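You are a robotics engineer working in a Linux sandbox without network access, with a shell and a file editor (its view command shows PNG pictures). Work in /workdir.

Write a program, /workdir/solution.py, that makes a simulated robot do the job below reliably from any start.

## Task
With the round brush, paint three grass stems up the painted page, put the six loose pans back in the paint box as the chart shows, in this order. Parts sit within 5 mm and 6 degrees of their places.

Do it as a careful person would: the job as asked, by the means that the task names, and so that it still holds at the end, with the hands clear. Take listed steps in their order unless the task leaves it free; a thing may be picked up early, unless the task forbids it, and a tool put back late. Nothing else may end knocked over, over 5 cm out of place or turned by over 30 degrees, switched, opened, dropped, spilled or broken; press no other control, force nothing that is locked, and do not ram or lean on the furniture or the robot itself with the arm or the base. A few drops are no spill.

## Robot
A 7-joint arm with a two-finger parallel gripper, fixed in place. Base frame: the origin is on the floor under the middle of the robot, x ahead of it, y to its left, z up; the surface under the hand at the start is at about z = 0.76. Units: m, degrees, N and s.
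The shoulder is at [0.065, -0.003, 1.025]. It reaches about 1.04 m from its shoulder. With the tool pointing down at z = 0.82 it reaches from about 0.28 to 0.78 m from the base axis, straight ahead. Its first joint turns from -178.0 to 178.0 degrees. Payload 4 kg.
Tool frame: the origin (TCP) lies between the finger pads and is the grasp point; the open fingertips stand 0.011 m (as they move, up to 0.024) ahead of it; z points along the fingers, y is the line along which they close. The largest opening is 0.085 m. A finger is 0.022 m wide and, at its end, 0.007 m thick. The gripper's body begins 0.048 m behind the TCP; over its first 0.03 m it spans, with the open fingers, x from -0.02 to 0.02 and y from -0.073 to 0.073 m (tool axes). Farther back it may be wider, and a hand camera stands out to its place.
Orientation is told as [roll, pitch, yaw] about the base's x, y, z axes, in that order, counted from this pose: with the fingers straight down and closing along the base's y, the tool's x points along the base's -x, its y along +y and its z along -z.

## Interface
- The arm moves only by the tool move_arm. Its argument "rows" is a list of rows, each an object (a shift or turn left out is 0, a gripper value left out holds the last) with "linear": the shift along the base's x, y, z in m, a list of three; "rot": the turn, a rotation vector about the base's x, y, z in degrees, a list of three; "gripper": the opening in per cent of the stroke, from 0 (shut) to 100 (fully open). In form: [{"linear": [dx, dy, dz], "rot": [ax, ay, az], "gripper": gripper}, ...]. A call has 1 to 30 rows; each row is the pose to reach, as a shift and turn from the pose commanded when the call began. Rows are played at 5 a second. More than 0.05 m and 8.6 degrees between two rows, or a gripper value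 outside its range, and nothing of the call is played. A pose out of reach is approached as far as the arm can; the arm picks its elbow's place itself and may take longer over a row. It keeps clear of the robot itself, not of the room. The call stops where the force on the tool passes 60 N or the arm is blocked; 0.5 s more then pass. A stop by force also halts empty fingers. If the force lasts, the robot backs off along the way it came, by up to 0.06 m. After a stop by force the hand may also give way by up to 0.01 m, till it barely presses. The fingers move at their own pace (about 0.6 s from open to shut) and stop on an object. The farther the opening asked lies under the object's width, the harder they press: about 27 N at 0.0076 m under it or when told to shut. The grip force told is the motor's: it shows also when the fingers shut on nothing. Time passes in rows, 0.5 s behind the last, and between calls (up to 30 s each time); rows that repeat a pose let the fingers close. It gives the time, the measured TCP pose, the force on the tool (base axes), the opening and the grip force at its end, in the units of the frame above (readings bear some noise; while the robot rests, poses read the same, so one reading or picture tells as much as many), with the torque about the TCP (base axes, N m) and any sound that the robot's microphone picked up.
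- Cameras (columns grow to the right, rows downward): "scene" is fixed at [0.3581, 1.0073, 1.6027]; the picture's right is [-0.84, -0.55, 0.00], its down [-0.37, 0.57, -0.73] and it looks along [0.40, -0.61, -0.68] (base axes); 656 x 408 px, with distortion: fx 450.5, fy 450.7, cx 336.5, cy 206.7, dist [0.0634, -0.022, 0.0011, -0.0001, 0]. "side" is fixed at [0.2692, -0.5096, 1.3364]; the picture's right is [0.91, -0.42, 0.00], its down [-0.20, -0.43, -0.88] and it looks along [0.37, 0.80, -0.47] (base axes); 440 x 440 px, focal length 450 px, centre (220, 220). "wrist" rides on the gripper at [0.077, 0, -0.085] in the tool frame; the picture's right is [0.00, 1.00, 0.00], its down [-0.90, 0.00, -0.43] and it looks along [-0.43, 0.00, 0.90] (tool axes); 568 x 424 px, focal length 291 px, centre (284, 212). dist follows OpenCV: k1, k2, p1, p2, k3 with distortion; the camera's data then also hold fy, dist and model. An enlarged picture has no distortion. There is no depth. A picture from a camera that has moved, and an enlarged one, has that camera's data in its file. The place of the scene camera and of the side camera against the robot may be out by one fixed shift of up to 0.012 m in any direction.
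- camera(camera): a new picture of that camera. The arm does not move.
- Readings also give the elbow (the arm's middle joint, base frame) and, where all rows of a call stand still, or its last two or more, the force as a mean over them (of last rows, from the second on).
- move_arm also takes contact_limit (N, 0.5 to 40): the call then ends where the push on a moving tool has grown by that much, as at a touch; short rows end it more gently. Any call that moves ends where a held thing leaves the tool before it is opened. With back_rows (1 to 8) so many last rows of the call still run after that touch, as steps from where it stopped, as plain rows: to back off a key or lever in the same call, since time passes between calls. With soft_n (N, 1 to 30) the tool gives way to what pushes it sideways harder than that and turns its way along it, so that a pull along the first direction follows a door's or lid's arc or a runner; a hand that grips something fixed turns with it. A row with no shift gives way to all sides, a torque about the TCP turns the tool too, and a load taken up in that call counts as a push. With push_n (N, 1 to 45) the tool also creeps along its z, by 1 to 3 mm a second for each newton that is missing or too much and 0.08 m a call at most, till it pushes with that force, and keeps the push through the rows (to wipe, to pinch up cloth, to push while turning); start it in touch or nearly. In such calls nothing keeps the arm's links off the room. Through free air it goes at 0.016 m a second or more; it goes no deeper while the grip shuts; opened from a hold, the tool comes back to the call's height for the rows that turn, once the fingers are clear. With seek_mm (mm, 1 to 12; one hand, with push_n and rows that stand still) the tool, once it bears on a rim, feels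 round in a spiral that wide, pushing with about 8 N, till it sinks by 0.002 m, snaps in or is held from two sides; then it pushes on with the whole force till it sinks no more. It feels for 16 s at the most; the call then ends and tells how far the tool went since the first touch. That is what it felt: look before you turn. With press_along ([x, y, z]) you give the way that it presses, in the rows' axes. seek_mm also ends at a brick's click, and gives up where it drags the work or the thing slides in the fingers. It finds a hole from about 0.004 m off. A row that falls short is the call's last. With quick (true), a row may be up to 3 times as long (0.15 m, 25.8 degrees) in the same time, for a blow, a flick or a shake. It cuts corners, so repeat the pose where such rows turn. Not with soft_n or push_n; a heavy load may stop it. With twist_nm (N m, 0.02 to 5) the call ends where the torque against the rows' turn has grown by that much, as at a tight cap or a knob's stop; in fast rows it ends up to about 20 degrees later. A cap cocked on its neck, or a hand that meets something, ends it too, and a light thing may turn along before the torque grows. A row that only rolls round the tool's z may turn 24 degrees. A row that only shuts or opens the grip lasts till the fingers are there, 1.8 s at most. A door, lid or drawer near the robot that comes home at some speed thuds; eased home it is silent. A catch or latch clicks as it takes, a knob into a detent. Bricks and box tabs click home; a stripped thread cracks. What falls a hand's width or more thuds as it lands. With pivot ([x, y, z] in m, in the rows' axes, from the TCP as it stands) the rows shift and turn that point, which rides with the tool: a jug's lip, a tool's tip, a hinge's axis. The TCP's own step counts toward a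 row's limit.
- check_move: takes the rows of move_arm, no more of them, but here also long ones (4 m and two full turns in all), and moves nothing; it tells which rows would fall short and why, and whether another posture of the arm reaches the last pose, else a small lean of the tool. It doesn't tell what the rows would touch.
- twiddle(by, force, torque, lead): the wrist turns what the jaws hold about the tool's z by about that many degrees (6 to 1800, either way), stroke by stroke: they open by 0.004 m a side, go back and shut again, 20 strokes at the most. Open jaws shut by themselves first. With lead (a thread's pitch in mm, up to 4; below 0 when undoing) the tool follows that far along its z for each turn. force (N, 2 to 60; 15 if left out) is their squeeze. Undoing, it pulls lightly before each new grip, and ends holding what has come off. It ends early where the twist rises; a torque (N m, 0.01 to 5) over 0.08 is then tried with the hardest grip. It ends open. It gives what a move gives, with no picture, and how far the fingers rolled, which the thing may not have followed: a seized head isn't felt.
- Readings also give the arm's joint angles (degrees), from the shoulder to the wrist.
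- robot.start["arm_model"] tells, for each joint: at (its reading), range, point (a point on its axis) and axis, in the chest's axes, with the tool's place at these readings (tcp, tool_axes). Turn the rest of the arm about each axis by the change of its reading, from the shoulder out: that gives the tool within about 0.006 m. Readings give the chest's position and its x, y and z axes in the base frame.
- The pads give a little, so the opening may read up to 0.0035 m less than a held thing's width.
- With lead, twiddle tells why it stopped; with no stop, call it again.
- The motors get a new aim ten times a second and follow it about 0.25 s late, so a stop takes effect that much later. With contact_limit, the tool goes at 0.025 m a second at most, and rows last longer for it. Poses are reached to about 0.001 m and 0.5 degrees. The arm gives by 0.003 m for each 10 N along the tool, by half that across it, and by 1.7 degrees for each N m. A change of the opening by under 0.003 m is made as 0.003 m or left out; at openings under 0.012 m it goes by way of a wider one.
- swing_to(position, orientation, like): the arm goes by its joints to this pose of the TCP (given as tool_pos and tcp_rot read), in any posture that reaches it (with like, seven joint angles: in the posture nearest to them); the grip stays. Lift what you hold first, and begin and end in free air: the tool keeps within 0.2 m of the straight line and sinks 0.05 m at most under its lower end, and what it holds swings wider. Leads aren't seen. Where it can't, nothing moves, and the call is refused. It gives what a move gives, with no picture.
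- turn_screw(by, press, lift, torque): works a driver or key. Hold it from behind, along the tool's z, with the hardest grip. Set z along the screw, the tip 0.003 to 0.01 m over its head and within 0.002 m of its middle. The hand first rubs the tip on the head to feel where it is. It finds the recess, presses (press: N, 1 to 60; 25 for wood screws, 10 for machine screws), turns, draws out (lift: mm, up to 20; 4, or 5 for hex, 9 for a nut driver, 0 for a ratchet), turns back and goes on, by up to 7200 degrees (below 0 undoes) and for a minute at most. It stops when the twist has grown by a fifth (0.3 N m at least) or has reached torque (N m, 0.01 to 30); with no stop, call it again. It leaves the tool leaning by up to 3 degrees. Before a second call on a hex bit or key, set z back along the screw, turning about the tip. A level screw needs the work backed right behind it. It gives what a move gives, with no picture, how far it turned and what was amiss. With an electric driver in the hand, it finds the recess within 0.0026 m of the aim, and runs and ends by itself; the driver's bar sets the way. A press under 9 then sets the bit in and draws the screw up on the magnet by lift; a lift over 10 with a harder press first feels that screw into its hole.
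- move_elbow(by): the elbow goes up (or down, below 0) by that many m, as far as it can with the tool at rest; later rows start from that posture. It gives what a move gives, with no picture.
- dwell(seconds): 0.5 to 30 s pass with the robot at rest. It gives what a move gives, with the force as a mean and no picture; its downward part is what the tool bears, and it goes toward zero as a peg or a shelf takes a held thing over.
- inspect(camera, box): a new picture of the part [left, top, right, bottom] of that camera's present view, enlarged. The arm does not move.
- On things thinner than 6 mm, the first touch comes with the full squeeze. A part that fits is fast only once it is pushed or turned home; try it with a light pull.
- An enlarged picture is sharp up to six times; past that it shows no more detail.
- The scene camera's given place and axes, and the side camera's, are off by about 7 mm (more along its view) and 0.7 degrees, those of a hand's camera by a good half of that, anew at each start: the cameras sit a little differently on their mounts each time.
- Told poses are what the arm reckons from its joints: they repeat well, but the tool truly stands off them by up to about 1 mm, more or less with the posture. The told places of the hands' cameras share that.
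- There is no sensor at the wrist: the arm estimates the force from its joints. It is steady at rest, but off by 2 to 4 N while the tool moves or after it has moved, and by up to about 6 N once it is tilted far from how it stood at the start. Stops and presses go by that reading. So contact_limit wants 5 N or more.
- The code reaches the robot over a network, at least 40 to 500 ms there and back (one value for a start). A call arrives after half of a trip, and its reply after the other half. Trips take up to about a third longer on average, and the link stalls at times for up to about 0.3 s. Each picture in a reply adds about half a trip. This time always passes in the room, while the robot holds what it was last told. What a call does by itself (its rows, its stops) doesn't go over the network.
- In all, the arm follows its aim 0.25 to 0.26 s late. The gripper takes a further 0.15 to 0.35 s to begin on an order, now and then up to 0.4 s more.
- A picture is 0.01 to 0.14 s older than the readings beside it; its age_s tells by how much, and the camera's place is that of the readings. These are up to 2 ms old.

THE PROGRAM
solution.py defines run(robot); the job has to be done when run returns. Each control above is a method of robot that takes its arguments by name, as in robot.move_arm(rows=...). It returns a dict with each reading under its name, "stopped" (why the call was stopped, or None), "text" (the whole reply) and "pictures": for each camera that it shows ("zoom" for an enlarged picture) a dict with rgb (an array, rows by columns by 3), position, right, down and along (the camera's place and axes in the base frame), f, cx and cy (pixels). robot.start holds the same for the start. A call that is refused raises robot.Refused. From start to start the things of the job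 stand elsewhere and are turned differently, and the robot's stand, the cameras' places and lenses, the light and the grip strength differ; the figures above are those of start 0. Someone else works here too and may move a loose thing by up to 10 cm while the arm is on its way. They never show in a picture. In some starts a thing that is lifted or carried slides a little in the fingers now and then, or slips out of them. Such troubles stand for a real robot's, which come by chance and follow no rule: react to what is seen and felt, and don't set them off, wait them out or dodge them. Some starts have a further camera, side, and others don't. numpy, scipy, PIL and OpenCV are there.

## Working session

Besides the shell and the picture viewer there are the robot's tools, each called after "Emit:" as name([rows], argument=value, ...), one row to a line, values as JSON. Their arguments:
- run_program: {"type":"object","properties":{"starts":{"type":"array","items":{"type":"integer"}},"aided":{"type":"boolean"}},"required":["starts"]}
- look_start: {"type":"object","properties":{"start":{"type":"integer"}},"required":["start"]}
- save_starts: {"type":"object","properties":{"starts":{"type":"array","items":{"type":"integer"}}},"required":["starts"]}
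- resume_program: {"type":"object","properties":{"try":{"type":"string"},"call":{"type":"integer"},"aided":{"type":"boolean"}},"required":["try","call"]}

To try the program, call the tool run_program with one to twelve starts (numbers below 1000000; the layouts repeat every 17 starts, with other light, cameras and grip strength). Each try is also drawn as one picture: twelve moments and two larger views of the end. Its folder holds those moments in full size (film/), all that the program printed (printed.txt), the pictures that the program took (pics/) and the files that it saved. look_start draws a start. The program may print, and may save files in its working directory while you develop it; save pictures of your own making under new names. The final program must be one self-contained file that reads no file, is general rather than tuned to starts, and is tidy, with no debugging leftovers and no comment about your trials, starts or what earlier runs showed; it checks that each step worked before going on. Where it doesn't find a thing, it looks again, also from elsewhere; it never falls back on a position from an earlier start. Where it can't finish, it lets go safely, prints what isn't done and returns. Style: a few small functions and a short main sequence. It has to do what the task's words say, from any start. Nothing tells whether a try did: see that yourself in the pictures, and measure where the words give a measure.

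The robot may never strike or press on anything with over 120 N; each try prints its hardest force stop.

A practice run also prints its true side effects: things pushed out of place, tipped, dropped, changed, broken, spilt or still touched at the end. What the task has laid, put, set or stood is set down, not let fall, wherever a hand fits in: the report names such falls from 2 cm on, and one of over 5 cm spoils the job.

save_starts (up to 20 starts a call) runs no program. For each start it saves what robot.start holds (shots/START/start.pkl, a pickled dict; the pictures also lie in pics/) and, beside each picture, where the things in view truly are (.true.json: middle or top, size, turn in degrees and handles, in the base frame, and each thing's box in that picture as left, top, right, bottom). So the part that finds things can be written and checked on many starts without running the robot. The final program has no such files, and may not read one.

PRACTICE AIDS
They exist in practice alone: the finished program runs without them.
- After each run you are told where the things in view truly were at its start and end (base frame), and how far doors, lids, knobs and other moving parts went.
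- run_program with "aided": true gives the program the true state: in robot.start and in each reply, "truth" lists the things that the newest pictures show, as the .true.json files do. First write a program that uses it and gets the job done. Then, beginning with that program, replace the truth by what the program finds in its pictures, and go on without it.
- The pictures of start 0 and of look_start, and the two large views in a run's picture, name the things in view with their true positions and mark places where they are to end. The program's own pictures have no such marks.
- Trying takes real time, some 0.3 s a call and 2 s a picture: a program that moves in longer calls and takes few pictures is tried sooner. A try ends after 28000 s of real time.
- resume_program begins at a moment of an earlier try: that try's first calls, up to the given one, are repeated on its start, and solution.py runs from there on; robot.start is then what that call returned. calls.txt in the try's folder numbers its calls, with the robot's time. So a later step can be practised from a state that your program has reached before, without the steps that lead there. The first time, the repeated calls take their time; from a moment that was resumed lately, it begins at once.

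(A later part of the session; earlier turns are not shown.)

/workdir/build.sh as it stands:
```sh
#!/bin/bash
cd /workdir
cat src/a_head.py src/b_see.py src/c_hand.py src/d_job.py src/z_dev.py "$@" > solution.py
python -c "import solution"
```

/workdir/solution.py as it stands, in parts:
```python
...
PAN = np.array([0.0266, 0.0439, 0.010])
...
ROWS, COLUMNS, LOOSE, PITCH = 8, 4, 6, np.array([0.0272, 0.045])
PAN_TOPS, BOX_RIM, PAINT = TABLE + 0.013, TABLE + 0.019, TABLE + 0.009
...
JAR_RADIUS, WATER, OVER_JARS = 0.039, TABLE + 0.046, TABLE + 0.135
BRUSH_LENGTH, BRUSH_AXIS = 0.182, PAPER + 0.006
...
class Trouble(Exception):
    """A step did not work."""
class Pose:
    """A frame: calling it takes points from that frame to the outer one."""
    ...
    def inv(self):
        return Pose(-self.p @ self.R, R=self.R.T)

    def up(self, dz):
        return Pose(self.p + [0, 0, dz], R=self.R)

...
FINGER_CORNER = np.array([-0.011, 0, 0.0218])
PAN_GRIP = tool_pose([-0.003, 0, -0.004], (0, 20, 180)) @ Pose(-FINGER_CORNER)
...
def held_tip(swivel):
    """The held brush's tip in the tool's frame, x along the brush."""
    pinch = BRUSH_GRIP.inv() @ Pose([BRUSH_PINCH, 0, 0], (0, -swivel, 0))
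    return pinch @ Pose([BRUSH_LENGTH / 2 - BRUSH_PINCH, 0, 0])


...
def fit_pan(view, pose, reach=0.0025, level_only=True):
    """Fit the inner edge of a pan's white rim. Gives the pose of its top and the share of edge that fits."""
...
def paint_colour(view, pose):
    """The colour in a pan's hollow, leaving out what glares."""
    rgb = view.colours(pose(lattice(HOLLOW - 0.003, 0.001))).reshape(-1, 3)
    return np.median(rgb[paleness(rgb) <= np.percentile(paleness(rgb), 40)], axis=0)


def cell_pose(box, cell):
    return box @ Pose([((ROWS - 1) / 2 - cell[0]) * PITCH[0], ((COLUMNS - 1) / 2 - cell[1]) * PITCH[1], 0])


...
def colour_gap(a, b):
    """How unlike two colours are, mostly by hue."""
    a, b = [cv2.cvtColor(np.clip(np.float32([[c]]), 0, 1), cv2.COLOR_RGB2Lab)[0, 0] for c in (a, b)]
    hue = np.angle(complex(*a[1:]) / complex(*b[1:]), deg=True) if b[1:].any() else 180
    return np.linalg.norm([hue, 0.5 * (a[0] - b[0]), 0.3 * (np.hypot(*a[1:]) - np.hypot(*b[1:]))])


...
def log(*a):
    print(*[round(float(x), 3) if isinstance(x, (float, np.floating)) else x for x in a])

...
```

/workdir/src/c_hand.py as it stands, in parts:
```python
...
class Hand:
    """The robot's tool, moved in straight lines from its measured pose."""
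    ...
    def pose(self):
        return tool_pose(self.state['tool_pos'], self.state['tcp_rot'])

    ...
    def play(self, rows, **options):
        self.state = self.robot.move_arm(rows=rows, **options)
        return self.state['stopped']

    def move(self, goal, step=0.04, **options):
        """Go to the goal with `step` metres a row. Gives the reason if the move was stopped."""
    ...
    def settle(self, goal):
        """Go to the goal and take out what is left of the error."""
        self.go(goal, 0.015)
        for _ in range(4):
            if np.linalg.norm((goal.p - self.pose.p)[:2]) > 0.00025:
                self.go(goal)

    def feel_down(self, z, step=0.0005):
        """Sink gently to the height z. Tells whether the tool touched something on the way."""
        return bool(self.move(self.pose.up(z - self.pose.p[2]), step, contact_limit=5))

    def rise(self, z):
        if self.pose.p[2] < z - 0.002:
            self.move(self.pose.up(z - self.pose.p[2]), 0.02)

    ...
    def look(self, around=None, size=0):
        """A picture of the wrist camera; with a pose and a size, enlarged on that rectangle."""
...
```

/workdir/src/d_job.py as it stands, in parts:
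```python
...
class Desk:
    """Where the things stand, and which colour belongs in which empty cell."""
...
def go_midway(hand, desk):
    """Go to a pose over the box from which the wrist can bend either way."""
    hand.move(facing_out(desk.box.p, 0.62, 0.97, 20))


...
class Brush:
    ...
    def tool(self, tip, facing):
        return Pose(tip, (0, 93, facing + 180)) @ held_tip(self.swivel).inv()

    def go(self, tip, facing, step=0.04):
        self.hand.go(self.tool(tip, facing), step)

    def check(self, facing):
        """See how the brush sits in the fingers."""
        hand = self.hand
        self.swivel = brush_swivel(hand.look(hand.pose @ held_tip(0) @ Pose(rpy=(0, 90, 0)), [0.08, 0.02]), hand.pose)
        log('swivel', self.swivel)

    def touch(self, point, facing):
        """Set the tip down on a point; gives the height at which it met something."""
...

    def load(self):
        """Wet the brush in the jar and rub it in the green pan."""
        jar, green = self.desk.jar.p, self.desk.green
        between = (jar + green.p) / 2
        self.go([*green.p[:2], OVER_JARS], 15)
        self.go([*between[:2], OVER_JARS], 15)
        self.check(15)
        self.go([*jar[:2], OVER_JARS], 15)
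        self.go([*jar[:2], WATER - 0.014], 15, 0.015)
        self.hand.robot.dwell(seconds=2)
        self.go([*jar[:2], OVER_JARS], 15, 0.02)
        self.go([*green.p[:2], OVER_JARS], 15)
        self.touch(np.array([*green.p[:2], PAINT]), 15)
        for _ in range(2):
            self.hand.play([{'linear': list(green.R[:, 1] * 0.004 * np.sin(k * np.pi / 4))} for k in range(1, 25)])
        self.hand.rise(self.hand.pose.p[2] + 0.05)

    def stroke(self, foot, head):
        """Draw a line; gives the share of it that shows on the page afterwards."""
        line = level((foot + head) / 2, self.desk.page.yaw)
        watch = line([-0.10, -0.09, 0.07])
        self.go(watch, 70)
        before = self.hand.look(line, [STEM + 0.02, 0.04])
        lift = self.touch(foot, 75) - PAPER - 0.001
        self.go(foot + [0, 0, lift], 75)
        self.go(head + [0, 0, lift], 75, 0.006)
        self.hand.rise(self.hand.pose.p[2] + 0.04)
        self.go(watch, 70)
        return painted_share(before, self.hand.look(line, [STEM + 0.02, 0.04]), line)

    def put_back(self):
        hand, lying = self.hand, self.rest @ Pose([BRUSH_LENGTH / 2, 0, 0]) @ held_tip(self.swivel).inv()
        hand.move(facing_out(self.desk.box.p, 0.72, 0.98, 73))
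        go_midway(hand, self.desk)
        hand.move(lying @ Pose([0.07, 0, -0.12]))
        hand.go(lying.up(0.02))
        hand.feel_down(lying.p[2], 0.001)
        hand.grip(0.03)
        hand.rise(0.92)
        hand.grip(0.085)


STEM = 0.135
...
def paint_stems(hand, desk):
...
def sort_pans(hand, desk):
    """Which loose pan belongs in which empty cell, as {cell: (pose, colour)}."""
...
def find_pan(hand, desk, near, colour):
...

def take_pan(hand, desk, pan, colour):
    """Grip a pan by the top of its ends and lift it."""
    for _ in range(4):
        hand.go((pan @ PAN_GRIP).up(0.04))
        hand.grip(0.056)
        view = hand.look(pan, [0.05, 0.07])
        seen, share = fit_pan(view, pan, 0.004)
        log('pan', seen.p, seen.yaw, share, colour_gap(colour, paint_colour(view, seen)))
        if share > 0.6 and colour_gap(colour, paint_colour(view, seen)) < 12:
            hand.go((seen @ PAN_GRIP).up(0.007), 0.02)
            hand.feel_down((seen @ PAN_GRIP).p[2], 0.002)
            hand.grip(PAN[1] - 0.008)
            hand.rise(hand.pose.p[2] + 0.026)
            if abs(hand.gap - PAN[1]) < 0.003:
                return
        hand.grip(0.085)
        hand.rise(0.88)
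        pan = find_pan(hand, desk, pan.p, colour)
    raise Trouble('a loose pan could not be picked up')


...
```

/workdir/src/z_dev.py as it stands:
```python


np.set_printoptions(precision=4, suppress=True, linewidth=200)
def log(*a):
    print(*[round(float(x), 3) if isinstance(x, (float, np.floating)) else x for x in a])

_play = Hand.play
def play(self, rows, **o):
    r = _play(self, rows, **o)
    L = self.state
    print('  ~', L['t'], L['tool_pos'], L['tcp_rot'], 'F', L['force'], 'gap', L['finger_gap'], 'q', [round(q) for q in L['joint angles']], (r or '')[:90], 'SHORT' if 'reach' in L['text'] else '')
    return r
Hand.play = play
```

View /workdir/v/b.png

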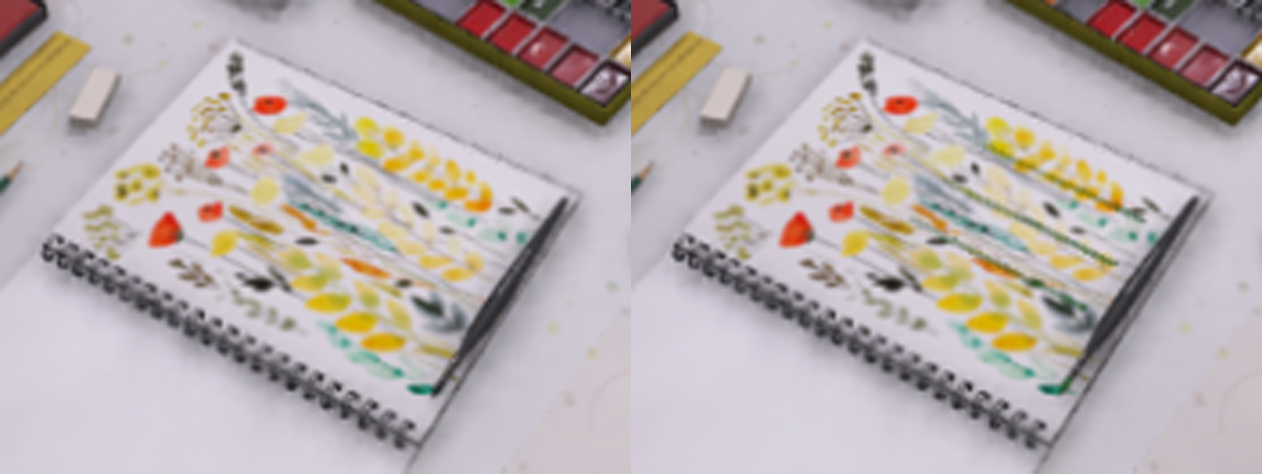

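```bash
cd /workdir && python - <<'E'
s=open('src/d_job.py').read()
a=s.index('def take_pan'); 
s=s[:a]+'''def holds_pan(hand):
    return abs(hand.gap - PAN[1]) < 0.003


def clear_of(tool, floors):
    """The tool's pose, moved up or down till its two fingertips just clear their floors."""
    tips = tool([FINGER_CORNER + [0, side * PAN[1] / 2, 0] for side in (1, -1)])
    return tool.up((np.asarray(floors) + 0.0007 - tips[:, 2]).max())


def take_pan(hand, desk, pan, colour):
    """Grip a pan by the top of its ends and lift it."""
    for _ in range(4):
        hand.go((pan @ PAN_GRIP).up(0.04))
        hand.grip(0.056)
        view = hand.look(pan, [0.05, 0.07])
        seen, share = fit_pan(view, pan, 0.004)
        log('pan', seen.p, seen.yaw, share, colour_gap(colour, paint_colour(view, seen)))
        if share > 0.6 and colour_gap(colour, paint_colour(view, seen)) < 15:
            hand.go((seen @ PAN_GRIP).up(0.007), 0.02)
            hand.feel_down((seen @ PAN_GRIP).p[2], 0.002)
            hand.grip(PAN[1] - 0.008)
            grip = seen.inv() @ hand.pose
            hand.rise(hand.pose.p[2] + 0.026)
            if holds_pan(hand):
                return grip
        hand.grip(0.085)
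        hand.rise(0.88)
        pan = find_pan(hand, desk, pan.p, colour)
    raise Trouble('a loose pan could not be picked up')


def see_grip(hand, grip):
    """How the held pan sits in the fingers now: the tool's pose in the pan's frame."""
    guess = hand.pose @ grip.inv()
    pan, share = fit_pan(hand.look(guess, [0.045, 0.06]), guess, 0.003, False)
    off = PAN_GRIP @ hand.pose.inv() @ pan
    log('held', (off.p * 1000).round(2), Rotation.from_matrix(off.R).as_euler('xyz', degrees=True).round(1), share)
    if share < 0.5 or not holds_pan(hand):
        raise Trouble('the pan slipped in the fingers')
    return pan.inv() @ hand.pose


def free_place(view, desk, cell):
    """The middle of the room that the pans round a cell leave, and towards which end its column is open."""
    place = cell_pose(desk.box, cell)
    offset, open_end = np.zeros(3), 0
    for axis in 0, 1:
        sides = []
        for way in 1, -1:
            other = np.array(cell) - way * np.eye(2, dtype=int)[axis]
            if not 0 <= other[axis] < desk.filled.shape[axis]:
                continue
            if desk.filled[tuple(other)]:
                pan, share = fit_pan(view, cell_pose(desk.box, other), 0.004)
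                log('    ', axis, way, (place.inv()(pan.p)[:2] * 1000).round(1), round(pan.yaw, 1), round(share, 2))
                sides.append(place.inv()(pan.p)[axis] - way * PITCH[axis] if share > 0.5 else 0)
            elif axis == 0:
                open_end = way
        offset[axis] = np.mean(sides or 0)
    return place @ Pose(offset), open_end


def seat_pan(hand, desk, cell, grip):
    """Lower the held pan into its cell. Where the next cell is empty too, go in there and close the column up."""
    place = cell_pose(desk.box, cell)
    hand.go(place @ Pose([-0.065, 0, 0.023]) @ grip, 0.03)
    place, open_end = free_place(hand.look(place, [0.085, 0.145]), desk, cell)
    wall = {0: 1, COLUMNS - 1: -1}.get(cell[1], 0)
    floors = [BOX_RIM if wall == side else PAN_TOPS for side in (-1, 1)]
    entry = place @ Pose([0.003 * open_end, 0, 0], (7 * wall, 0, 0))
    for _ in range(5):
        hand.go((entry @ grip).up(0.018))
        grip = see_grip(hand, grip)
        hand.settle((entry @ grip).up(0.0115 + 0.003 * abs(wall)))
        low = clear_of(entry @ grip, floors)
        touched = hand.feel_down(low.p[2])
        before, grip = grip, see_grip(hand, grip)
        miss = (low @ before.inv()).inv() @ hand.pose @ grip.inv()
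        log('in', touched, (hand.pose.p - low.p) * 1000, miss.p * 1000, miss.tilt)
        if miss.p[2] < 0.002 and miss.tilt < 4:
            break
        hand.rise(hand.pose.p[2] + 0.008)
    else:
        raise Trouble('a pan does not go into its cell')
    if open_end:
        hand.move(Pose(hand.pose.p - 0.0046 * open_end * place.R[:, 0], R=hand.pose.R), 0.001)
    hand.grip(PAN[1] + 0.005)
    hand.rise(hand.pose.p[2] + 0.022)
    pan, share = fit_pan(hand.look(place, [0.05, 0.07]), place, 0.004, False)
    log('seated', (place.inv()(pan.p) * 1000).round(1), round(pan.tilt, 1), round(pan.yaw - place.yaw, 1), share)
    desk.filled[cell] = True


def put_pans_back(hand, desk):
    go_midway(hand, desk)
    for cell, (pan, colour) in sort_pans(hand, desk).items():
        log('cell', *cell)
        seat_pan(hand, desk, cell, take_pan(hand, desk, pan, colour))


def run(robot):
    hand = Hand(robot)
    try:
        desk = Desk(hand)
        paint_stems(hand, desk)
        put_pans_back(hand, desk)
    except Trouble as trouble:
        print('Not done:', trouble)
        hand.look()
        robot.camera(camera='scene')
    hand.rise(0.95)
'''
s=s.replace('''        watch = line([-0.10, -0.09, 0.07])
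''','''        watch = line([-0.08 - STEM / 2, -0.13, 0.05])
''')
s=s.replace('''        hand, lying = self.hand, self.rest @ Pose([BRUSH_LENGTH / 2, 0, 0]) @ held_tip(self.swivel).inv()
''','''        self.wet()
        self.check(15)
        hand, lying = self.hand, self.rest @ Pose([BRUSH_LENGTH / 2, 0, 0]) @ held_tip(self.swivel).inv()
''')
a=s.index('    def load(self)'); b=s.index('        self.touch(np.array([*green.p')
s=s[:a]+'''    def wet(self):
        """Swish the brush in the jar."""
        jar, green = self.desk.jar.p, self.desk.green
        between = (jar + green.p) / 2
        self.go([*green.p[:2], OVER_JARS], 15)
        self.go([*between[:2], OVER_JARS], 15)
        self.check(15)
        self.go([*jar[:2], OVER_JARS], 15)
        self.go([*jar[:2], WATER - 0.014], 15, 0.015)
        self.hand.play([{'linear': [0, 0.008 * np.sin(k * np.pi / 4), 0]} for k in range(1, 17)])
        self.go([*jar[:2], OVER_JARS], 15, 0.02)
        self.go([*between[:2], OVER_JARS], 15)

    def load(self):
        """Wet the brush and rub it in the green pan."""
        green = self.desk.green
        self.wet()
        self.go([*green.p[:2], OVER_JARS], 15)
'''+s[b:]
open('src/d_job.py','w').write(s)
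s=open('src/c_hand.py').read()
s=s.replace('> 0.00025','> 0.0004')
open('src/c_hand.py','w').write(s)
E
./build.sh; python -c "
from solution import *
print(PAN_GRIP([FINGER_CORNER+[0,0.02,0]]))"
```

```text
[[-0.003 -0.02  -0.004]]
```

Emit:
run_program(starts=[0,1,2,3,4,5,6,7,8,9,10,11])

```text
start 0: the program ran to its end; ended at 437 s after 241 calls; force stops 0; side effects: pan sky blue is still touched; picture: runs/016_start0/film.png
truly, at the start (base frame, m): round brush middle [0.621, 0.456, 0.775], turned 92.0 degrees; painted page middle [0.759, 0.466, 0.769], turned to -0.0 degrees (shut 0.0, open 180.0); orange paint pan middle [0.573, 0.05, 0.765], turned 12.0 degrees; scarlet paint pan middle [0.548, 0.296, 0.765], turned -12.0 degrees; olive green paint pan middle [0.566, 0.225, 0.765], turned -17.0 degrees; lemon yellow paint pan middle [0.545, -0.017, 0.765], turned 3.0 degrees; sky blue paint pan middle [0.547, 0.358, 0.765], turned -24.0 degrees; mint green paint pan middle [0.581, 0.135, 0.765], turned -4.0 degrees
truly, at the end (base frame, m): round brush middle [0.624, 0.455, 0.775], turned 91.0 degrees; painted page middle [0.759, 0.466, 0.769], turned to -0.0 degrees (shut 0.0, open 180.0); orange paint pan middle [0.817, 0.239, 0.768], turned -95.0 degrees; scarlet paint pan middle [0.789, 0.244, 0.768], turned -96.0 degrees; olive green paint pan middle [0.566, 0.225, 0.765], turned -17.0 degrees; lemon yellow paint pan middle [0.545, -0.017, 0.765], turned 3.0 degrees; sky blue paint pan middle [0.777, 0.152, 0.927], turned -95.0 degrees; mint green paint pan middle [0.581, 0.135, 0.765], turned -4.0 degrees; pale blue paint pan middle [0.808, 0.15, 0.768], turned -95.0 degrees; lime green paint pan middle [0.76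, 0.193, 0.768], turned -94.0 degrees; lilac paint pan middle [0.777, 0.107, 0.768], turned -96.0 degrees; grass green paint pan middle [0.788, 0.197, 0.768], turned -94.0 degrees; viridian paint pan middle [0.726, 0.158, 0.768], turned -95.0 degrees; pink paint pan middle [0.75, 0.11, 0.768], turned -96.0 degrees; paint box middle [0.743, 0.178, 0.771], turned -95.0 degrees; paint box lid middle [0.743, 0.178, 0.77], turned -95.0 degrees
truly, parts that move: painted page turns from 0 (shut) to 180 (open) degrees: -0 at the start, -0 to -0 on the way, -0 at the end; sketchbook cover turns from 0 (shut) to 180 (open) degrees: 180 at the start, 180 to 180 on the way, 180 at the end; water mister trigger turns from 0 (shut) to 20 (open) degrees: -0 at the start, -0 to -0 on the way, -0 at the end
F [-0.1, -1.9, -0.5] gap 0.0436 q [25, 57, 20, 67, -12, 35, -14]  
  ~ 414.7 [0.7766, 0.1529, 0.8064] [0.3, 24.1, 174.2] F [-0.1, -3.7, 0.1] gap 0.0436 q [25, 57, 20, 67, -12, 36, -14]  
  ~ 415.6 [0.7753, 0.1529, 0.8044] [-0.4, 24.2, 174.4] F [1.0, -4.6, 0.1] gap 0.0436 q [24, 57, 19, 68, -12, 34, -13]  
  ~ 416.6 [0.7761, 0.1518, 0.8053] [0.0, 23.8, 174.1] F [-0.5, -4.6, -0.5] gap 0.0436 q [24, 57, 19, 67, -12, 36, -14]  
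  ~ 420.0 [0.7767, 0.1523, 0.8031] [0.0, 23.7, 174.0] F [-0.6, -4.3, 1.4] gap 0.0436 q [24, 57, 19, 67, -12, 36, -14] stopped in row 14: the force on the tool changed by as much as was asked; the commanded po 
held [ 1.43  0.31 -0.07] [ 0.   5.9 -0. ] 1.0
in True [ 0.8069 -0.2535  5.0031] [1.2946 0.101  5.4643] 2.235
  ~ 421.2 [0.7758, 0.1522, 0.8111] [0.0, 23.7, 174.0] F [-0.5, -4.0, 0.4] gap 0.0436 q [24, 57, 19, 67, -12, 36, -14]  
  ~ 422.0 [0.7748, 0.1528, 0.8113] [0.3, 26.3, 174.5] F [-0.2, -2.5, -0.3] gap 0.0436 q [26, 56, 20, 70, -12, 31, -15]  
held [ 1.23  0.02 -0.15] [ 0.2  6.1 -0.1] 1.0
  ~ 423.2 [0.775, 0.1523, 0.8036] [0.1, 26.0, 174.8] F [-0.6, -3.0, 0.3] gap 0.0436 q [25, 56, 19, 70, -12, 31, -14]  
  ~ 424.0 [0.7749, 0.1528, 0.8052] [0.3, 26.2, 174.5] F [-0.1, -2.5, 0.4] gap 0.0436 q [26, 56, 20, 70, -12, 31, -15]  
  ~ 427.5 [0.7757, 0.153, 0.8026] [0.0, 26.5, 174.3] F [-0.9, -3.3, 4.7] gap 0.0436 q [26, 56, 20, 71, -12, 30, -14]  
held [ 1.2   0.07 -0.45] [ 0.2  9.3 -0. ] 1.0
in False [0.9099 0.2592 4.388 ] [1.0242 0.4754 4.1066] 2.776
  ~ 428.6 [0.7748, 0.1528, 0.8051] [0.3, 26.1, 174.5] F [1.2, -2.7, -0.3] gap 0.0436 q [26, 56, 20, 70, -12, 31, -15]  
  ~ 429.5 [0.7734, 0.1526, 0.8121] [-0.2, 29.3, 174.2] F [0.3, -2.9, -1.1] gap 0.0436 q [27, 54, 20, 75, -12, 26, -15]  
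held [1.16 0.3  0.1 ] [ 0.9  9.  -0.2] 1.0
  ~ 430.6 [0.7739, 0.1528, 0.805] [1.5, 29.1, 175.0] F [2.0, -2.0, 0.8] gap 0.0436 q [28, 56, 22, 74, -11, 26, -16]  
  ~ 433.1 [0.7744, 0.1529, 0.8038] [1.4, 29.1, 175.0] F [0.2, -2.0, 2.3] gap 0.0436 q [28, 56, 22, 74, -11, 26, -16] stopped in row 9: the force on the tool changed by as much as was asked; the commanded pos 
held [ 1.11 -0.09 -0.47] [ 0.6  9.1 -0.1] 1.0
in True [0.502  0.1185 5.3396] [ 0.5773 -0.3399  4.7949] 0.614
  ~ 434.2 [0.7743, 0.1528, 0.8109] [1.5, 29.1, 175.0] F [-0.2, -2.2, 0.1] gap 0.0436 q [28, 55, 22, 74, -11, 27, -16]  
Not done: a pan does not go into its cell
  ~ 436.8 [0.7739, 0.1533, 0.9509] [1.5, 29.1, 175.0] F [0.3, -4.1, -0.8] gap 0.0436 q [28, 45, 24, 66, -8, 44, -16]

start 1: the program ran to its end; ended at 388 s after 221 calls; force stops 0; side effects: pan sky blue is still touched; picture: runs/016_start1/film.png
truly, at the start (base frame, m): round brush middle [0.586, 0.405, 0.775], turned 88.0 degrees; painted page middle [0.724, 0.405, 0.769], turned to -0.0 degrees (shut 0.0, open 180.0); orange paint pan middle [0.513, 0.004, 0.765], turned 15.0 degrees; scarlet paint pan middle [0.508, 0.23, 0.765], turned -4.0 degrees; olive green paint pan middle [0.501, 0.179, 0.765], turned -7.0 degrees; lemon yellow paint pan middle [0.519, -0.045, 0.765], turned -1.0 degrees; sky blue paint pan middle [0.522, 0.322, 0.765], turned 10.0 degrees; mint green paint pan middle [0.514, 0.081, 0.765], turned -14.0 degrees; white paint pan middle [0.59, 0.072, 0.768], turned -95.0 degrees; blue grey paint pan middle [0.617, 0.067, 0.768], turned -95.0 degrees; forest green paint pan middle [0.594, 0.116, 0.768], turned -95.0 degrees; pine green paint pan middle [0.621, 0.112, 0.768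], turned -95.0 degrees; raw umber paint pan middle [0.644, 0.065, 0.768], turned -95.0 degrees; ochre yellow paint pan middle [0.598, 0.161, 0.768], turned -95.0 degrees; black paint pan middle [0.648, 0.11, 0.768], turned -95.0 degrees; burnt sienna paint pan middle [0.671, 0.062, 0.768], turned -95.0 degrees
truly, at the end (base frame, m): round brush middle [0.585, 0.406, 0.775], turned 88.0 degrees; painted page middle [0.724, 0.405, 0.769], turned to -0.0 degrees (shut 0.0, open 180.0); orange paint pan middle [0.768, 0.19, 0.768], turned -96.0 degrees; scarlet paint pan middle [0.739, 0.193, 0.768], turned -96.0 degrees; olive green paint pan middle [0.501, 0.179, 0.765], turned -7.0 degrees; lemon yellow paint pan middle [0.519, -0.045, 0.765], turned -1.0 degrees; sky blue paint pan middle [0.726, 0.102, 0.924], turned -95.0 degrees; mint green paint pan middle [0.514, 0.081, 0.765], turned -14.0 degrees; pale blue paint pan middle [0.758, 0.098, 0.768], turned -96.0 degrees; grass green paint pan middle [0.735, 0.142, 0.768], turned -94.0 degrees; lilac paint pan middle [0.726, 0.056, 0.768], turned -96.0 degrees; viridian paint pan middle [0.676, 0.107, 0.768], turned -96.0 degrees; paint box middle [0.693, 0.127, 0.771], turned -96.0 degrees; pink paint pan middle [0.699, 0.059, 0.768], turned -96.0 degrees; lime green paint pan middle [0.707, 0.15, 0.768], turned -95.0 degrees; paint box lid middle [0.693, 0.127, 0.77], turned -95.0 degrees
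truly, parts that move: painted page turns from 0 (shut) to 180 (open) degrees: -0 at the start, -0 to -0 on the way, -0 at the end; sketchbook cover turns from 0 (shut) to 180 (open) degrees: 180 at the start, 180 to 180 on the way, 180 at the end; water mister trigger turns from 0 (shut) to 20 (open) degrees: -0 at the start, -0 to -0 on the way, -0 at the end
n row 10: the force on the tool changed by as much as was asked; the commanded po 
held [ 0.75 -1.   -1.57] [-0.3  1.4 -0.3] 1.0
in True [0.6262 0.1801 6.5141] [0.5133 0.5235 6.6661] 0.389
  ~ 368.5 [0.7267, 0.1027, 0.8128] [-0.1, 21.1, 174.9] F [-1.0, 0.2, -1.5] gap 0.0435 q [25, 51, 25, 80, -25, 34, 2]  
  ~ 369.3 [0.7248, 0.1009, 0.8122] [-0.8, 21.2, 174.6] F [0.4, -0.2, -0.2] gap 0.0435 q [24, 51, 24, 80, -25, 32, 3]  
held [ 1.23 -1.21 -1.28] [-0.5  1.  -0.2] 1.0
  ~ 370.4 [0.7259, 0.1023, 0.8058] [-0.1, 21.1, 174.4] F [-0.6, -0.3, -0.1] gap 0.0435 q [25, 52, 25, 80, -25, 33, 1]  
  ~ 371.2 [0.725, 0.1018, 0.8062] [-0.6, 20.9, 174.8] F [-0.5, -0.2, 1.1] gap 0.0435 q [24, 52, 24, 80, -25, 33, 2]  
  ~ 374.7 [0.7253, 0.1021, 0.8044] [-1.0, 21.0, 174.6] F [0.7, -0.5, 0.3] gap 0.0435 q [24, 52, 24, 80, -26, 32, 3] stopped in row 15: the force on the tool changed by as much as was asked; the commanded po 
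held [ 0.88 -1.3  -1.58] [-0.5  1.2 -0.3] 1.0
in True [-0.0005  0.3635  6.2231] [-0.3846  0.4476  5.9121] 0.444
  ~ 375.7 [0.7248, 0.1019, 0.8114] [-0.9, 21.0, 174.7] F [-0.8, 0.2, -1.0] gap 0.0435 q [24, 51, 24, 80, -25, 33, 2]  
  ~ 376.5 [0.7262, 0.1011, 0.8139] [-0.4, 21.3, 174.8] F [-0.4, -0.1, -0.2] gap 0.0435 q [24, 51, 25, 80, -25, 33, 2]  
held [ 0.84 -0.94 -1.87] [-0.3  1.2 -0.2] 1.0
  ~ 377.5 [0.7248, 0.1018, 0.8054] [-0.4, 21.3, 174.3] F [-0.7, -0.7, -0.1] gap 0.0435 q [24, 52, 24, 81, -25, 32, 2]  
  ~ 378.3 [0.7263, 0.1009, 0.8067] [-0.2, 20.8, 174.9] F [-0.7, 0.9, -0.5] gap 0.0435 q [24, 52, 25, 80, -25, 33, 2]  
  ~ 379.1 [0.7255, 0.1023, 0.8067] [-0.4, 21.3, 174.8] F [-1.3, 0.3, 0.8] gap 0.0435 q [24, 51, 24, 80, -25, 32, 2]  
  ~ 380.0 [0.7253, 0.1005, 0.8067] [-0.5, 21.3, 174.3] F [-0.3, 0.8, 2.2] gap 0.0435 q [24, 51, 24, 80, -25, 32, 2]  
  ~ 380.8 [0.7259, 0.102, 0.8068] [-0.1, 20.8, 174.9] F [0.0, 0.2, 0.4] gap 0.0435 q [24, 52, 25, 80, -25, 33, 2]  
  ~ 384.4 [0.7262, 0.1025, 0.8045] [-0.4, 21.1, 174.9] F [-0.4, 0.3, 1.5] gap 0.0435 q [24, 52, 24, 80, -25, 32, 2] stopped in row 15: the force on the tool changed by as much as was asked; the commanded po 
held [ 1.28 -1.27 -1.38] [-0.3  1.1 -0.3] 1.0
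in True [0.5984 0.9998 6.3817] [0.9019 0.7518 6.8759] 0.091
  ~ 385.4 [0.7253, 0.1017, 0.8122] [-0.3, 21.1, 174.9] F [-0.8, 0.6, -1.3] gap 0.0435 q [24, 51, 24, 80, -25, 33, 2]  
Not done: a pan does not go into its cell
  ~ 387.7 [0.7254, 0.102, 0.9493] [-0.3, 21.1, 175.0] F [0.2, 0.0, -0.9] gap 0.0435 q [26, 42, 29, 71, -19, 51, -3]

start 2: the program ran to its end; ended at 158 s after 72 calls; force stops 0; side effects: none; picture: runs/016_start2/film.png
truly, at the start (base frame, m): round brush middle [0.521, 0.507, 0.775], turned 85.0 degrees; painted page middle [0.659, 0.5, 0.769], turned to -0.0 degrees (shut 0.0, open 180.0); orange paint pan middle [0.481, 0.132, 0.765], turned 3.0 degrees; scarlet paint pan middle [0.46, 0.327, 0.765], turned 22.0 degrees; olive green paint pan middle [0.459, 0.258, 0.765], turned 15.0 degrees; lemon yellow paint pan middle [0.474, 0.053, 0.765], turned -2.0 degrees; sky blue paint pan middle [0.457, 0.414, 0.765], turned -23.0 degrees; mint green paint pan middle [0.452, 0.193, 0.765], turned -18.0 degrees; white paint pan middle [0.54, 0.172, 0.768], turned -95.0 degrees; forest green paint pan middle [0.544, 0.216, 0.768], turned -95.0 degrees; blue grey paint pan middle [0.567, 0.167, 0.768], turned -95.0 degrees; ochre yellow paint pan middle [0.548, 0.261, 0.768], turned -95.0 degrees; pine green paint pan middle [0.571, 0.212, 0.768], turned -95.0 degrees; raw umber paint pan middle [0.594, 0.165, 0.768], turned -95.0 degrees; black paint pan middle [0.598, 0.209, 0.768], turned -95.0 degrees; crimson paint pan middle [0.552, 0.305, 0.768], turned -95.0 degrees
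truly, at the end (base frame, m): round brush middle [0.689, 0.25, 0.951], turned -164.0 degrees; painted page middle [0.659, 0.5, 0.769], turned to -0.0 degrees (shut 0.0, open 180.0); orange paint pan middle [0.481, 0.132, 0.765], turned 3.0 degrees; scarlet paint pan middle [0.46, 0.327, 0.765], turned 22.0 degrees; olive green paint pan middle [0.459, 0.258, 0.765], turned 15.0 degrees; lemon yellow paint pan middle [0.474, 0.053, 0.765], turned -2.0 degrees; sky blue paint pan middle [0.457, 0.414, 0.765], turned -23.0 degrees; mint green paint pan middle [0.452, 0.193, 0.765], turned -18.0 degrees; lime green paint pan middle [0.657, 0.251, 0.768], turned -95.0 degrees; grass green paint pan middle [0.685, 0.248, 0.768], turned -95.0 degrees; moss green paint pan middle [0.63, 0.254, 0.768], turned -95.0 degrees; paint box middle [0.643, 0.227, 0.771], turned -95.0 degrees; paint box lid middle [0.642, 0.227, 0.77], turned -95.0 degrees; viridian paint pan middle [0.626, 0.207, 0.768], turned -95.0 degrees; sap green paint pan middle [0.712, 0.243, 0.768], turned -95.0 degrees; red paint pan middle [0.661, 0.297, 0.768], turned -95.0 degrees
truly, parts that move: painted page turns from 0 (shut) to 180 (open) degrees: -0 at the start, -0 to -0 on the way, -0 at the end; sketchbook cover turns from 0 (shut) to 180 (open) degrees: 180 at the start, 180 to 180 on the way, 180 at the end; water mister trigger turns from 0 (shut) to 20 (open) degrees: -0 at the start, -0 to -0 on the way, -0 at the end
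 -1.8, 3.4] gap 0.0116 q [21, 63, 18, 104, 62, -86, -20]  
  ~ 111.9 [0.5816, 0.368, 0.8418] [0.0, 78.6, -105.2] F [5.0, -0.2, 3.1] gap 0.0116 q [21, 65, 17, 104, 62, -86, -18]  
  ~ 115.3 [0.5824, 0.3682, 0.8384] [0.3, 79.2, -104.8] F [4.6, 0.1, 4.4] gap 0.0116 q [21, 66, 17, 103, 62, -87, -18] stopped in row 12: the force on the tool changed by as much as was asked; the commanded po 
touch -0.009
  ~ 116.2 [0.5816, 0.3674, 0.8372] [0.5, 78.5, -104.7] F [5.4, -0.3, 3.3] gap 0.0116 q [21, 66, 17, 103, 62, -86, -18]  
  ~ 121.5 [0.7077, 0.4186, 0.8375] [0.1, 78.5, -104.8] F [3.6, -1.1, 3.2] gap 0.0116 q [21, 73, 17, 73, 64, -75, -39]  
  ~ 122.9 [0.7073, 0.4185, 0.8779] [0.0, 78.4, -105.0] F [4.5, -0.3, 0.8] gap 0.0116 q [22, 68, 18, 75, 65, -75, -42]  
  ~ 125.1 [0.5552, 0.2186, 0.8988] [-0.6, 78.9, -110.1] F [4.5, -0.7, 2.4] gap 0.0116 q [7, 57, 24, 116, 76, -96, -14]  
stem 0.44
  ~ 127.8 [0.6578, 0.2392, 0.9729] [1.0, 78.8, -164.0] F [3.9, -1.8, 2.6] gap 0.0116 q [45, 43, 24, 127, -9, -64, -14]  
  ~ 129.3 [0.745, 0.1496, 0.974] [-1.3, 78.7, -166.4] F [4.4, -0.3, 1.8] gap 0.0116 q [28, 46, 25, 117, 10, -61, -21]  
swivel -13.75
  ~ 131.6 [0.8331, 0.0587, 0.9807] [0.2, 59.5, -164.9] F [3.1, 0.1, 1.7] gap 0.0116 q [-3, 41, -2, 89, 56, -15, -46]  
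  ~ 133.9 [0.8325, 0.0593, 0.8781] [0.4, 59.0, -164.6] F [3.2, -1.7, 3.4] gap 0.0116 q [5, 51, 10, 92, 39, -29, -34]  
  ~ 137.8 [0.8323, 0.0588, 0.8783] [0.5, 59.0, -164.5] F [4.9, -3.0, 2.6] gap 0.0116 q [4, 51, 9, 92, 39, -28, -33]  
  ~ 139.7 [0.8327, 0.0593, 0.9807] [-0.5, 59.5, -165.4] F [3.7, 0.9, 2.0] gap 0.0116 q [-3, 41, -3, 89, 57, -15, -46]  
  ~ 141.4 [0.7467, 0.1497, 0.9808] [-0.4, 59.2, -165.4] F [4.8, -1.3, 1.7] gap 0.0116 q [21, 34, 15, 106, 29, -21, -32]  
  ~ 143.1 [0.6611, 0.2401, 0.9813] [0.5, 59.4, -164.6] F [2.5, -1.9, 2.6] gap 0.0116 q [50, 31, 32, 117, 7, -23, -23]  
  ~ 144.4 [0.6611, 0.2409, 0.8943] [-0.4, 59.2, -165.4] F [2.6, -1.3, 2.2] gap 0.0116 q [47, 43, 29, 120, 4, -37, -25]  
  ~ 145.5 [0.6612, 0.2408, 0.8633] [0.4, 59.3, -164.6] F [2.5, -2.0, 4.4] gap 0.0116 q [47, 48, 30, 120, 2, -41, -26]  
  ~ 152.2 [0.6612, 0.2406, 0.8483] [0.5, 59.2, -164.6] F [2.7, -0.7, 4.3] gap 0.0116 q [47, 50, 29, 120, 2, -43, -26]  
  ~ 155.1 [0.6612, 0.2409, 0.8433] [0.4, 59.3, -164.6] F [3.3, -0.6, 3.9] gap 0.0116 q [47, 51, 29, 120, 1, -44, -26]  
Not done: the brush met nothing
  ~ 157.7 [0.6615, 0.2411, 0.9506] [0.4, 59.2, -164.6] F [3.4, -0.1, 1.0] gap 0.0116 q [49, 35, 31, 118, 6, -27, -24]

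start 3: the program ran to its end; ended at 446 s after 245 calls; force stops 0; side effects: none; picture: runs/016_start3/film.png
truly, at the start (base frame, m): round brush middle [0.584, 0.388, 0.775], turned 90.0 degrees; painted page middle [0.722, 0.393, 0.769], turned to -0.0 degrees (shut 0.0, open 180.0); orange paint pan middle [0.513, 0.024, 0.765], turned -24.0 degrees; scarlet paint pan middle [0.53, 0.227, 0.765], turned -8.0 degrees; olive green paint pan middle [0.506, 0.168, 0.765], turned -1.0 degrees; lemon yellow paint pan middle [0.511, -0.037, 0.765], turned 24.0 degrees; sky blue paint pan middle [0.518, 0.315, 0.765], turned -2.0 degrees; mint green paint pan middle [0.509, 0.116, 0.765], turned -5.0 degrees
truly, at the end (base frame, m): round brush middle [0.585, 0.387, 0.775], turned 90.0 degrees; painted page middle [0.722, 0.393, 0.769], turned to -0.0 degrees (shut 0.0, open 180.0); orange paint pan middle [0.767, 0.19, 0.768], turned -96.0 degrees; scarlet paint pan middle [0.738, 0.193, 0.768], turned -96.0 degrees; olive green paint pan middle [0.653, 0.154, 0.768], turned -95.0 degrees; lemon yellow paint pan middle [0.625, 0.158, 0.768], turned -96.0 degrees; sky blue paint pan middle [0.731, 0.101, 0.768], turned -96.0 degrees; mint green paint pan middle [0.703, 0.106, 0.768], turned -96.0 degrees; ochre yellow paint pan middle [0.598, 0.161, 0.768], turned -95.0 degrees; pine green paint pan middle [0.621, 0.113, 0.768], turned -95.0 degrees; rose madder paint pan middle [0.63, 0.204, 0.768], turned -95.0 degrees; carmine paint pan middle [0.657, 0.199, 0.768], turned -95.0 degrees; black paint pan middle [0.648, 0.11, 0.768], turned -95.0 degrees; forest green paint pan middle [0.594, 0.116, 0.768], turned -95.0 degrees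; moss green paint pan middle [0.68, 0.154, 0.768], turned -95.0 degrees; crimson paint pan middle [0.602, 0.205, 0.768], turned -95.0 degrees
truly, parts that move: painted page turns from 0 (shut) to 180 (open) degrees: -0 at the start, -0 to -0 on the way, -0 at the end; sketchbook cover turns from 0 (shut) to 180 (open) degrees: 180 at the start, 180 to 180 on the way, 180 at the end; water mister trigger turns from 0 (shut) to 20 (open) degrees: -0 at the start, -0 to -0 on the way, -0 at the end
5] F [-0.7, -1.0, 1.6] gap 0.0485 q [39, 46, 32, 93, -27, 28, -2]  
seated [ 1.8 -0.4  0.2] 2.2 -0.0 0.929
cell 6 1
  ~ 420.3 [0.5108, -0.036, 0.8292] [0.5, 20.2, -66.2] F [1.3, -1.3, 1.2] gap 0.0485 q [-32, 46, -29, 91, 4, 58, 121]  
  ~ 421.9 [0.5106, -0.0361, 0.8295] [0.1, 19.9, -66.4] F [0.4, -2.0, 1.3] gap 0.0564 q [-32, 46, -28, 91, 4, 58, 121]  
pan [ 0.5109 -0.0353  0.77  ] 113.586 0.964 10.274
  ~ 423.2 [0.5108, -0.035, 0.7974] [0.1, 20.0, -66.4] F [1.7, -1.0, 2.7] gap 0.0564 q [-32, 49, -28, 92, 5, 54, 121]  
  ~ 424.6 [0.5109, -0.0348, 0.7901] [0.1, 20.0, -66.4] F [1.4, -2.4, 0.3] gap 0.0564 q [-32, 50, -28, 92, 5, 53, 121]  
  ~ 426.2 [0.511, -0.0349, 0.7904] [0.1, 19.9, -66.4] F [1.2, -2.2, -0.1] gap 0.0435 q [-32, 50, -28, 92, 5, 53, 121]  
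  ~ 427.2 [0.5106, -0.0349, 0.8166] [0.1, 19.9, -66.5] F [1.2, -1.3, -1.0] gap 0.0435 q [-31, 47, -27, 91, 4, 57, 121]  
  ~ 430.8 [0.5629, 0.1644, 0.8166] [0.1, 20.3, 174.0] F [0.3, -1.1, -0.5] gap 0.0435 q [46, 40, 34, 109, -33, 21, 0]  
     0 1 [27.2 -1.1] -5.6 1.0
     0 -1 [-27.5   0.8] -5.5 1.0
     1 1 [-0.6 46. ] -5.8 0.96
     1 -1 [ -0.4 -44.9] -5.4 1.0
  ~ 432.3 [0.6258, 0.1589, 0.8108] [-0.1, 19.5, 174.5] F [0.5, -1.1, 0.5] gap 0.0435 q [41, 46, 34, 97, -34, 28, 3]  
held [-1.08  1.45 -0.75] [ 0.2  1.2 -0.1] 0.893
  ~ 433.3 [0.6262, 0.1588, 0.8054] [0.4, 21.3, 174.2] F [1.0, -0.6, 0.3] gap 0.0435 q [42, 46, 34, 98, -35, 25, 3]  
  ~ 434.2 [0.6272, 0.1585, 0.8056] [0.3, 21.3, 174.7] F [0.2, -1.0, 0.1] gap 0.0435 q [41, 46, 33, 98, -34, 25, 4]  
  ~ 435.2 [0.6271, 0.1572, 0.8062] [0.3, 21.3, 174.1] F [1.1, -0.9, 0.4] gap 0.0435 q [41, 46, 33, 98, -35, 25, 3]  
  ~ 436.0 [0.6258, 0.1581, 0.8048] [0.3, 21.3, 174.7] F [0.8, -0.9, 0.1] gap 0.0435 q [41, 46, 33, 99, -34, 24, 4]  
  ~ 437.0 [0.6268, 0.1582, 0.8054] [0.0, 21.1, 174.2] F [0.0, -0.3, 0.9] gap 0.0435 q [41, 46, 33, 98, -35, 25, 3]  
  ~ 440.6 [0.6267, 0.1579, 0.7988] [0.0, 21.1, 174.2] F [0.4, 0.6, -0.4] gap 0.0435 q [40, 46, 32, 99, -35, 24, 4]  
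held [-0.58  1.6  -0.77] [-0.1  1.6  0. ] 0.893
in False [ 0.1165 -0.1168  0.7191] [0.583  0.1208 0.7236] 0.511
  ~ 442.5 [0.6269, 0.1581, 0.7988] [0.0, 21.1, 174.2] F [0.8, -0.2, -0.9] gap 0.0496 q [40, 46, 32, 99, -35, 24, 4]  
  ~ 443.6 [0.6263, 0.1585, 0.8204] [0.0, 21.2, 174.3] F [2.4, 0.4, -0.7] gap 0.0496 q [42, 44, 34, 98, -33, 27, 2]  
seated [3.4 0.9 6.6] 20.4 1.1 0.393
  ~ 446.0 [0.6269, 0.158, 0.9505] [0.0, 21.1, 174.2] F [1.9, -1.8, 0.0] gap 0.0496 q [48, 35, 45, 90, -24, 45, -4]

start 4: the program ran to its end; ended at 415 s after 218 calls; force stops 0; side effects: pan sky blue is still touched; picture: runs/016_start4/film.png
truly, at the start (base frame, m): round brush middle [0.577, 0.461, 0.775], turned 88.0 degrees; painted page middle [0.715, 0.461, 0.769], turned to -0.0 degrees (shut 0.0, open 180.0); orange paint pan middle [0.525, 0.076, 0.765], turned 6.0 degrees; scarlet paint pan middle [0.506, 0.315, 0.765], turned -20.0 degrees; olive green paint pan middle [0.501, 0.21, 0.765], turned 34.0 degrees; lemon yellow paint pan middle [0.523, 0.006, 0.765], turned 24.0 degrees; sky blue paint pan middle [0.51, 0.382, 0.765], turned -12.0 degrees; mint green paint pan middle [0.502, 0.13, 0.765], turned 6.0 degrees; white paint pan middle [0.59, 0.122, 0.768], turned -95.0 degrees; forest green paint pan middle [0.594, 0.166, 0.768], turned -95.0 degrees; blue grey paint pan middle [0.617, 0.117, 0.768], turned -95.0 degrees; ochre yellow paint pan middle [0.598, 0.211, 0.768], turned -95.0 degrees; pine green paint pan middle [0.621, 0.162, 0.768], turned -95.0 degrees; raw umber paint pan middle [0.644, 0.115, 0.768], turned -95.0 degrees; black paint pan middle [0.648, 0.16, 0.768], turned -95.0 degrees; crimson paint pan middle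 [0.602, 0.255, 0.768], turned -95.0 degrees
truly, at the end (base frame, m): round brush middle [0.577, 0.468, 0.775], turned 88.0 degrees; painted page middle [0.715, 0.461, 0.769], turned to -0.0 degrees (shut 0.0, open 180.0); orange paint pan middle [0.766, 0.244, 0.768], turned -95.0 degrees; scarlet paint pan middle [0.739, 0.247, 0.768], turned -96.0 degrees; olive green paint pan middle [0.501, 0.21, 0.765], turned 34.0 degrees; lemon yellow paint pan middle [0.523, 0.006, 0.765], turned 24.0 degrees; sky blue paint pan middle [0.727, 0.152, 0.924], turned -95.0 degrees; mint green paint pan middle [0.502, 0.13, 0.765], turned 6.0 degrees; pale blue paint pan middle [0.758, 0.15, 0.768], turned -93.0 degrees; lilac paint pan middle [0.728, 0.11, 0.768], turned -95.0 degrees; grass green paint pan middle [0.736, 0.196, 0.768], turned -93.0 degrees; pink paint pan middle [0.701, 0.114, 0.768], turned -96.0 degrees; viridian paint pan middle [0.677, 0.161, 0.768], turned -95.0 degrees; paint box middle [0.693, 0.181, 0.771], turned -95.0 degrees; violet paint pan middle [0.755, 0.106, 0.768], turned -94.0 degrees; lime green paint pan middle [0.708, 0.205, 0.768], turned -95.0 degrees
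truly, parts that move: painted page turns from 0 (shut) to 180 (open) degrees: -0 at the start, -0 to -0 on the way, -0 at the end; sketchbook cover turns from 0 (shut) to 180 (open) degrees: 180 at the start, 180 to 180 on the way, 180 at the end; water mister trigger turns from 0 (shut) to 20 (open) degrees: -0 at the start, -0 to -0 on the way, -0 at the end
n the tool changed by as much as was asked; the commanded po 
held [ 1.05 -0.6  -1.73] [-0.1  1.3 -0.2] 1.0
in True [ 0.1723 -0.1268  6.7006] [ 0.0145 -0.1328  6.7057] 0.602
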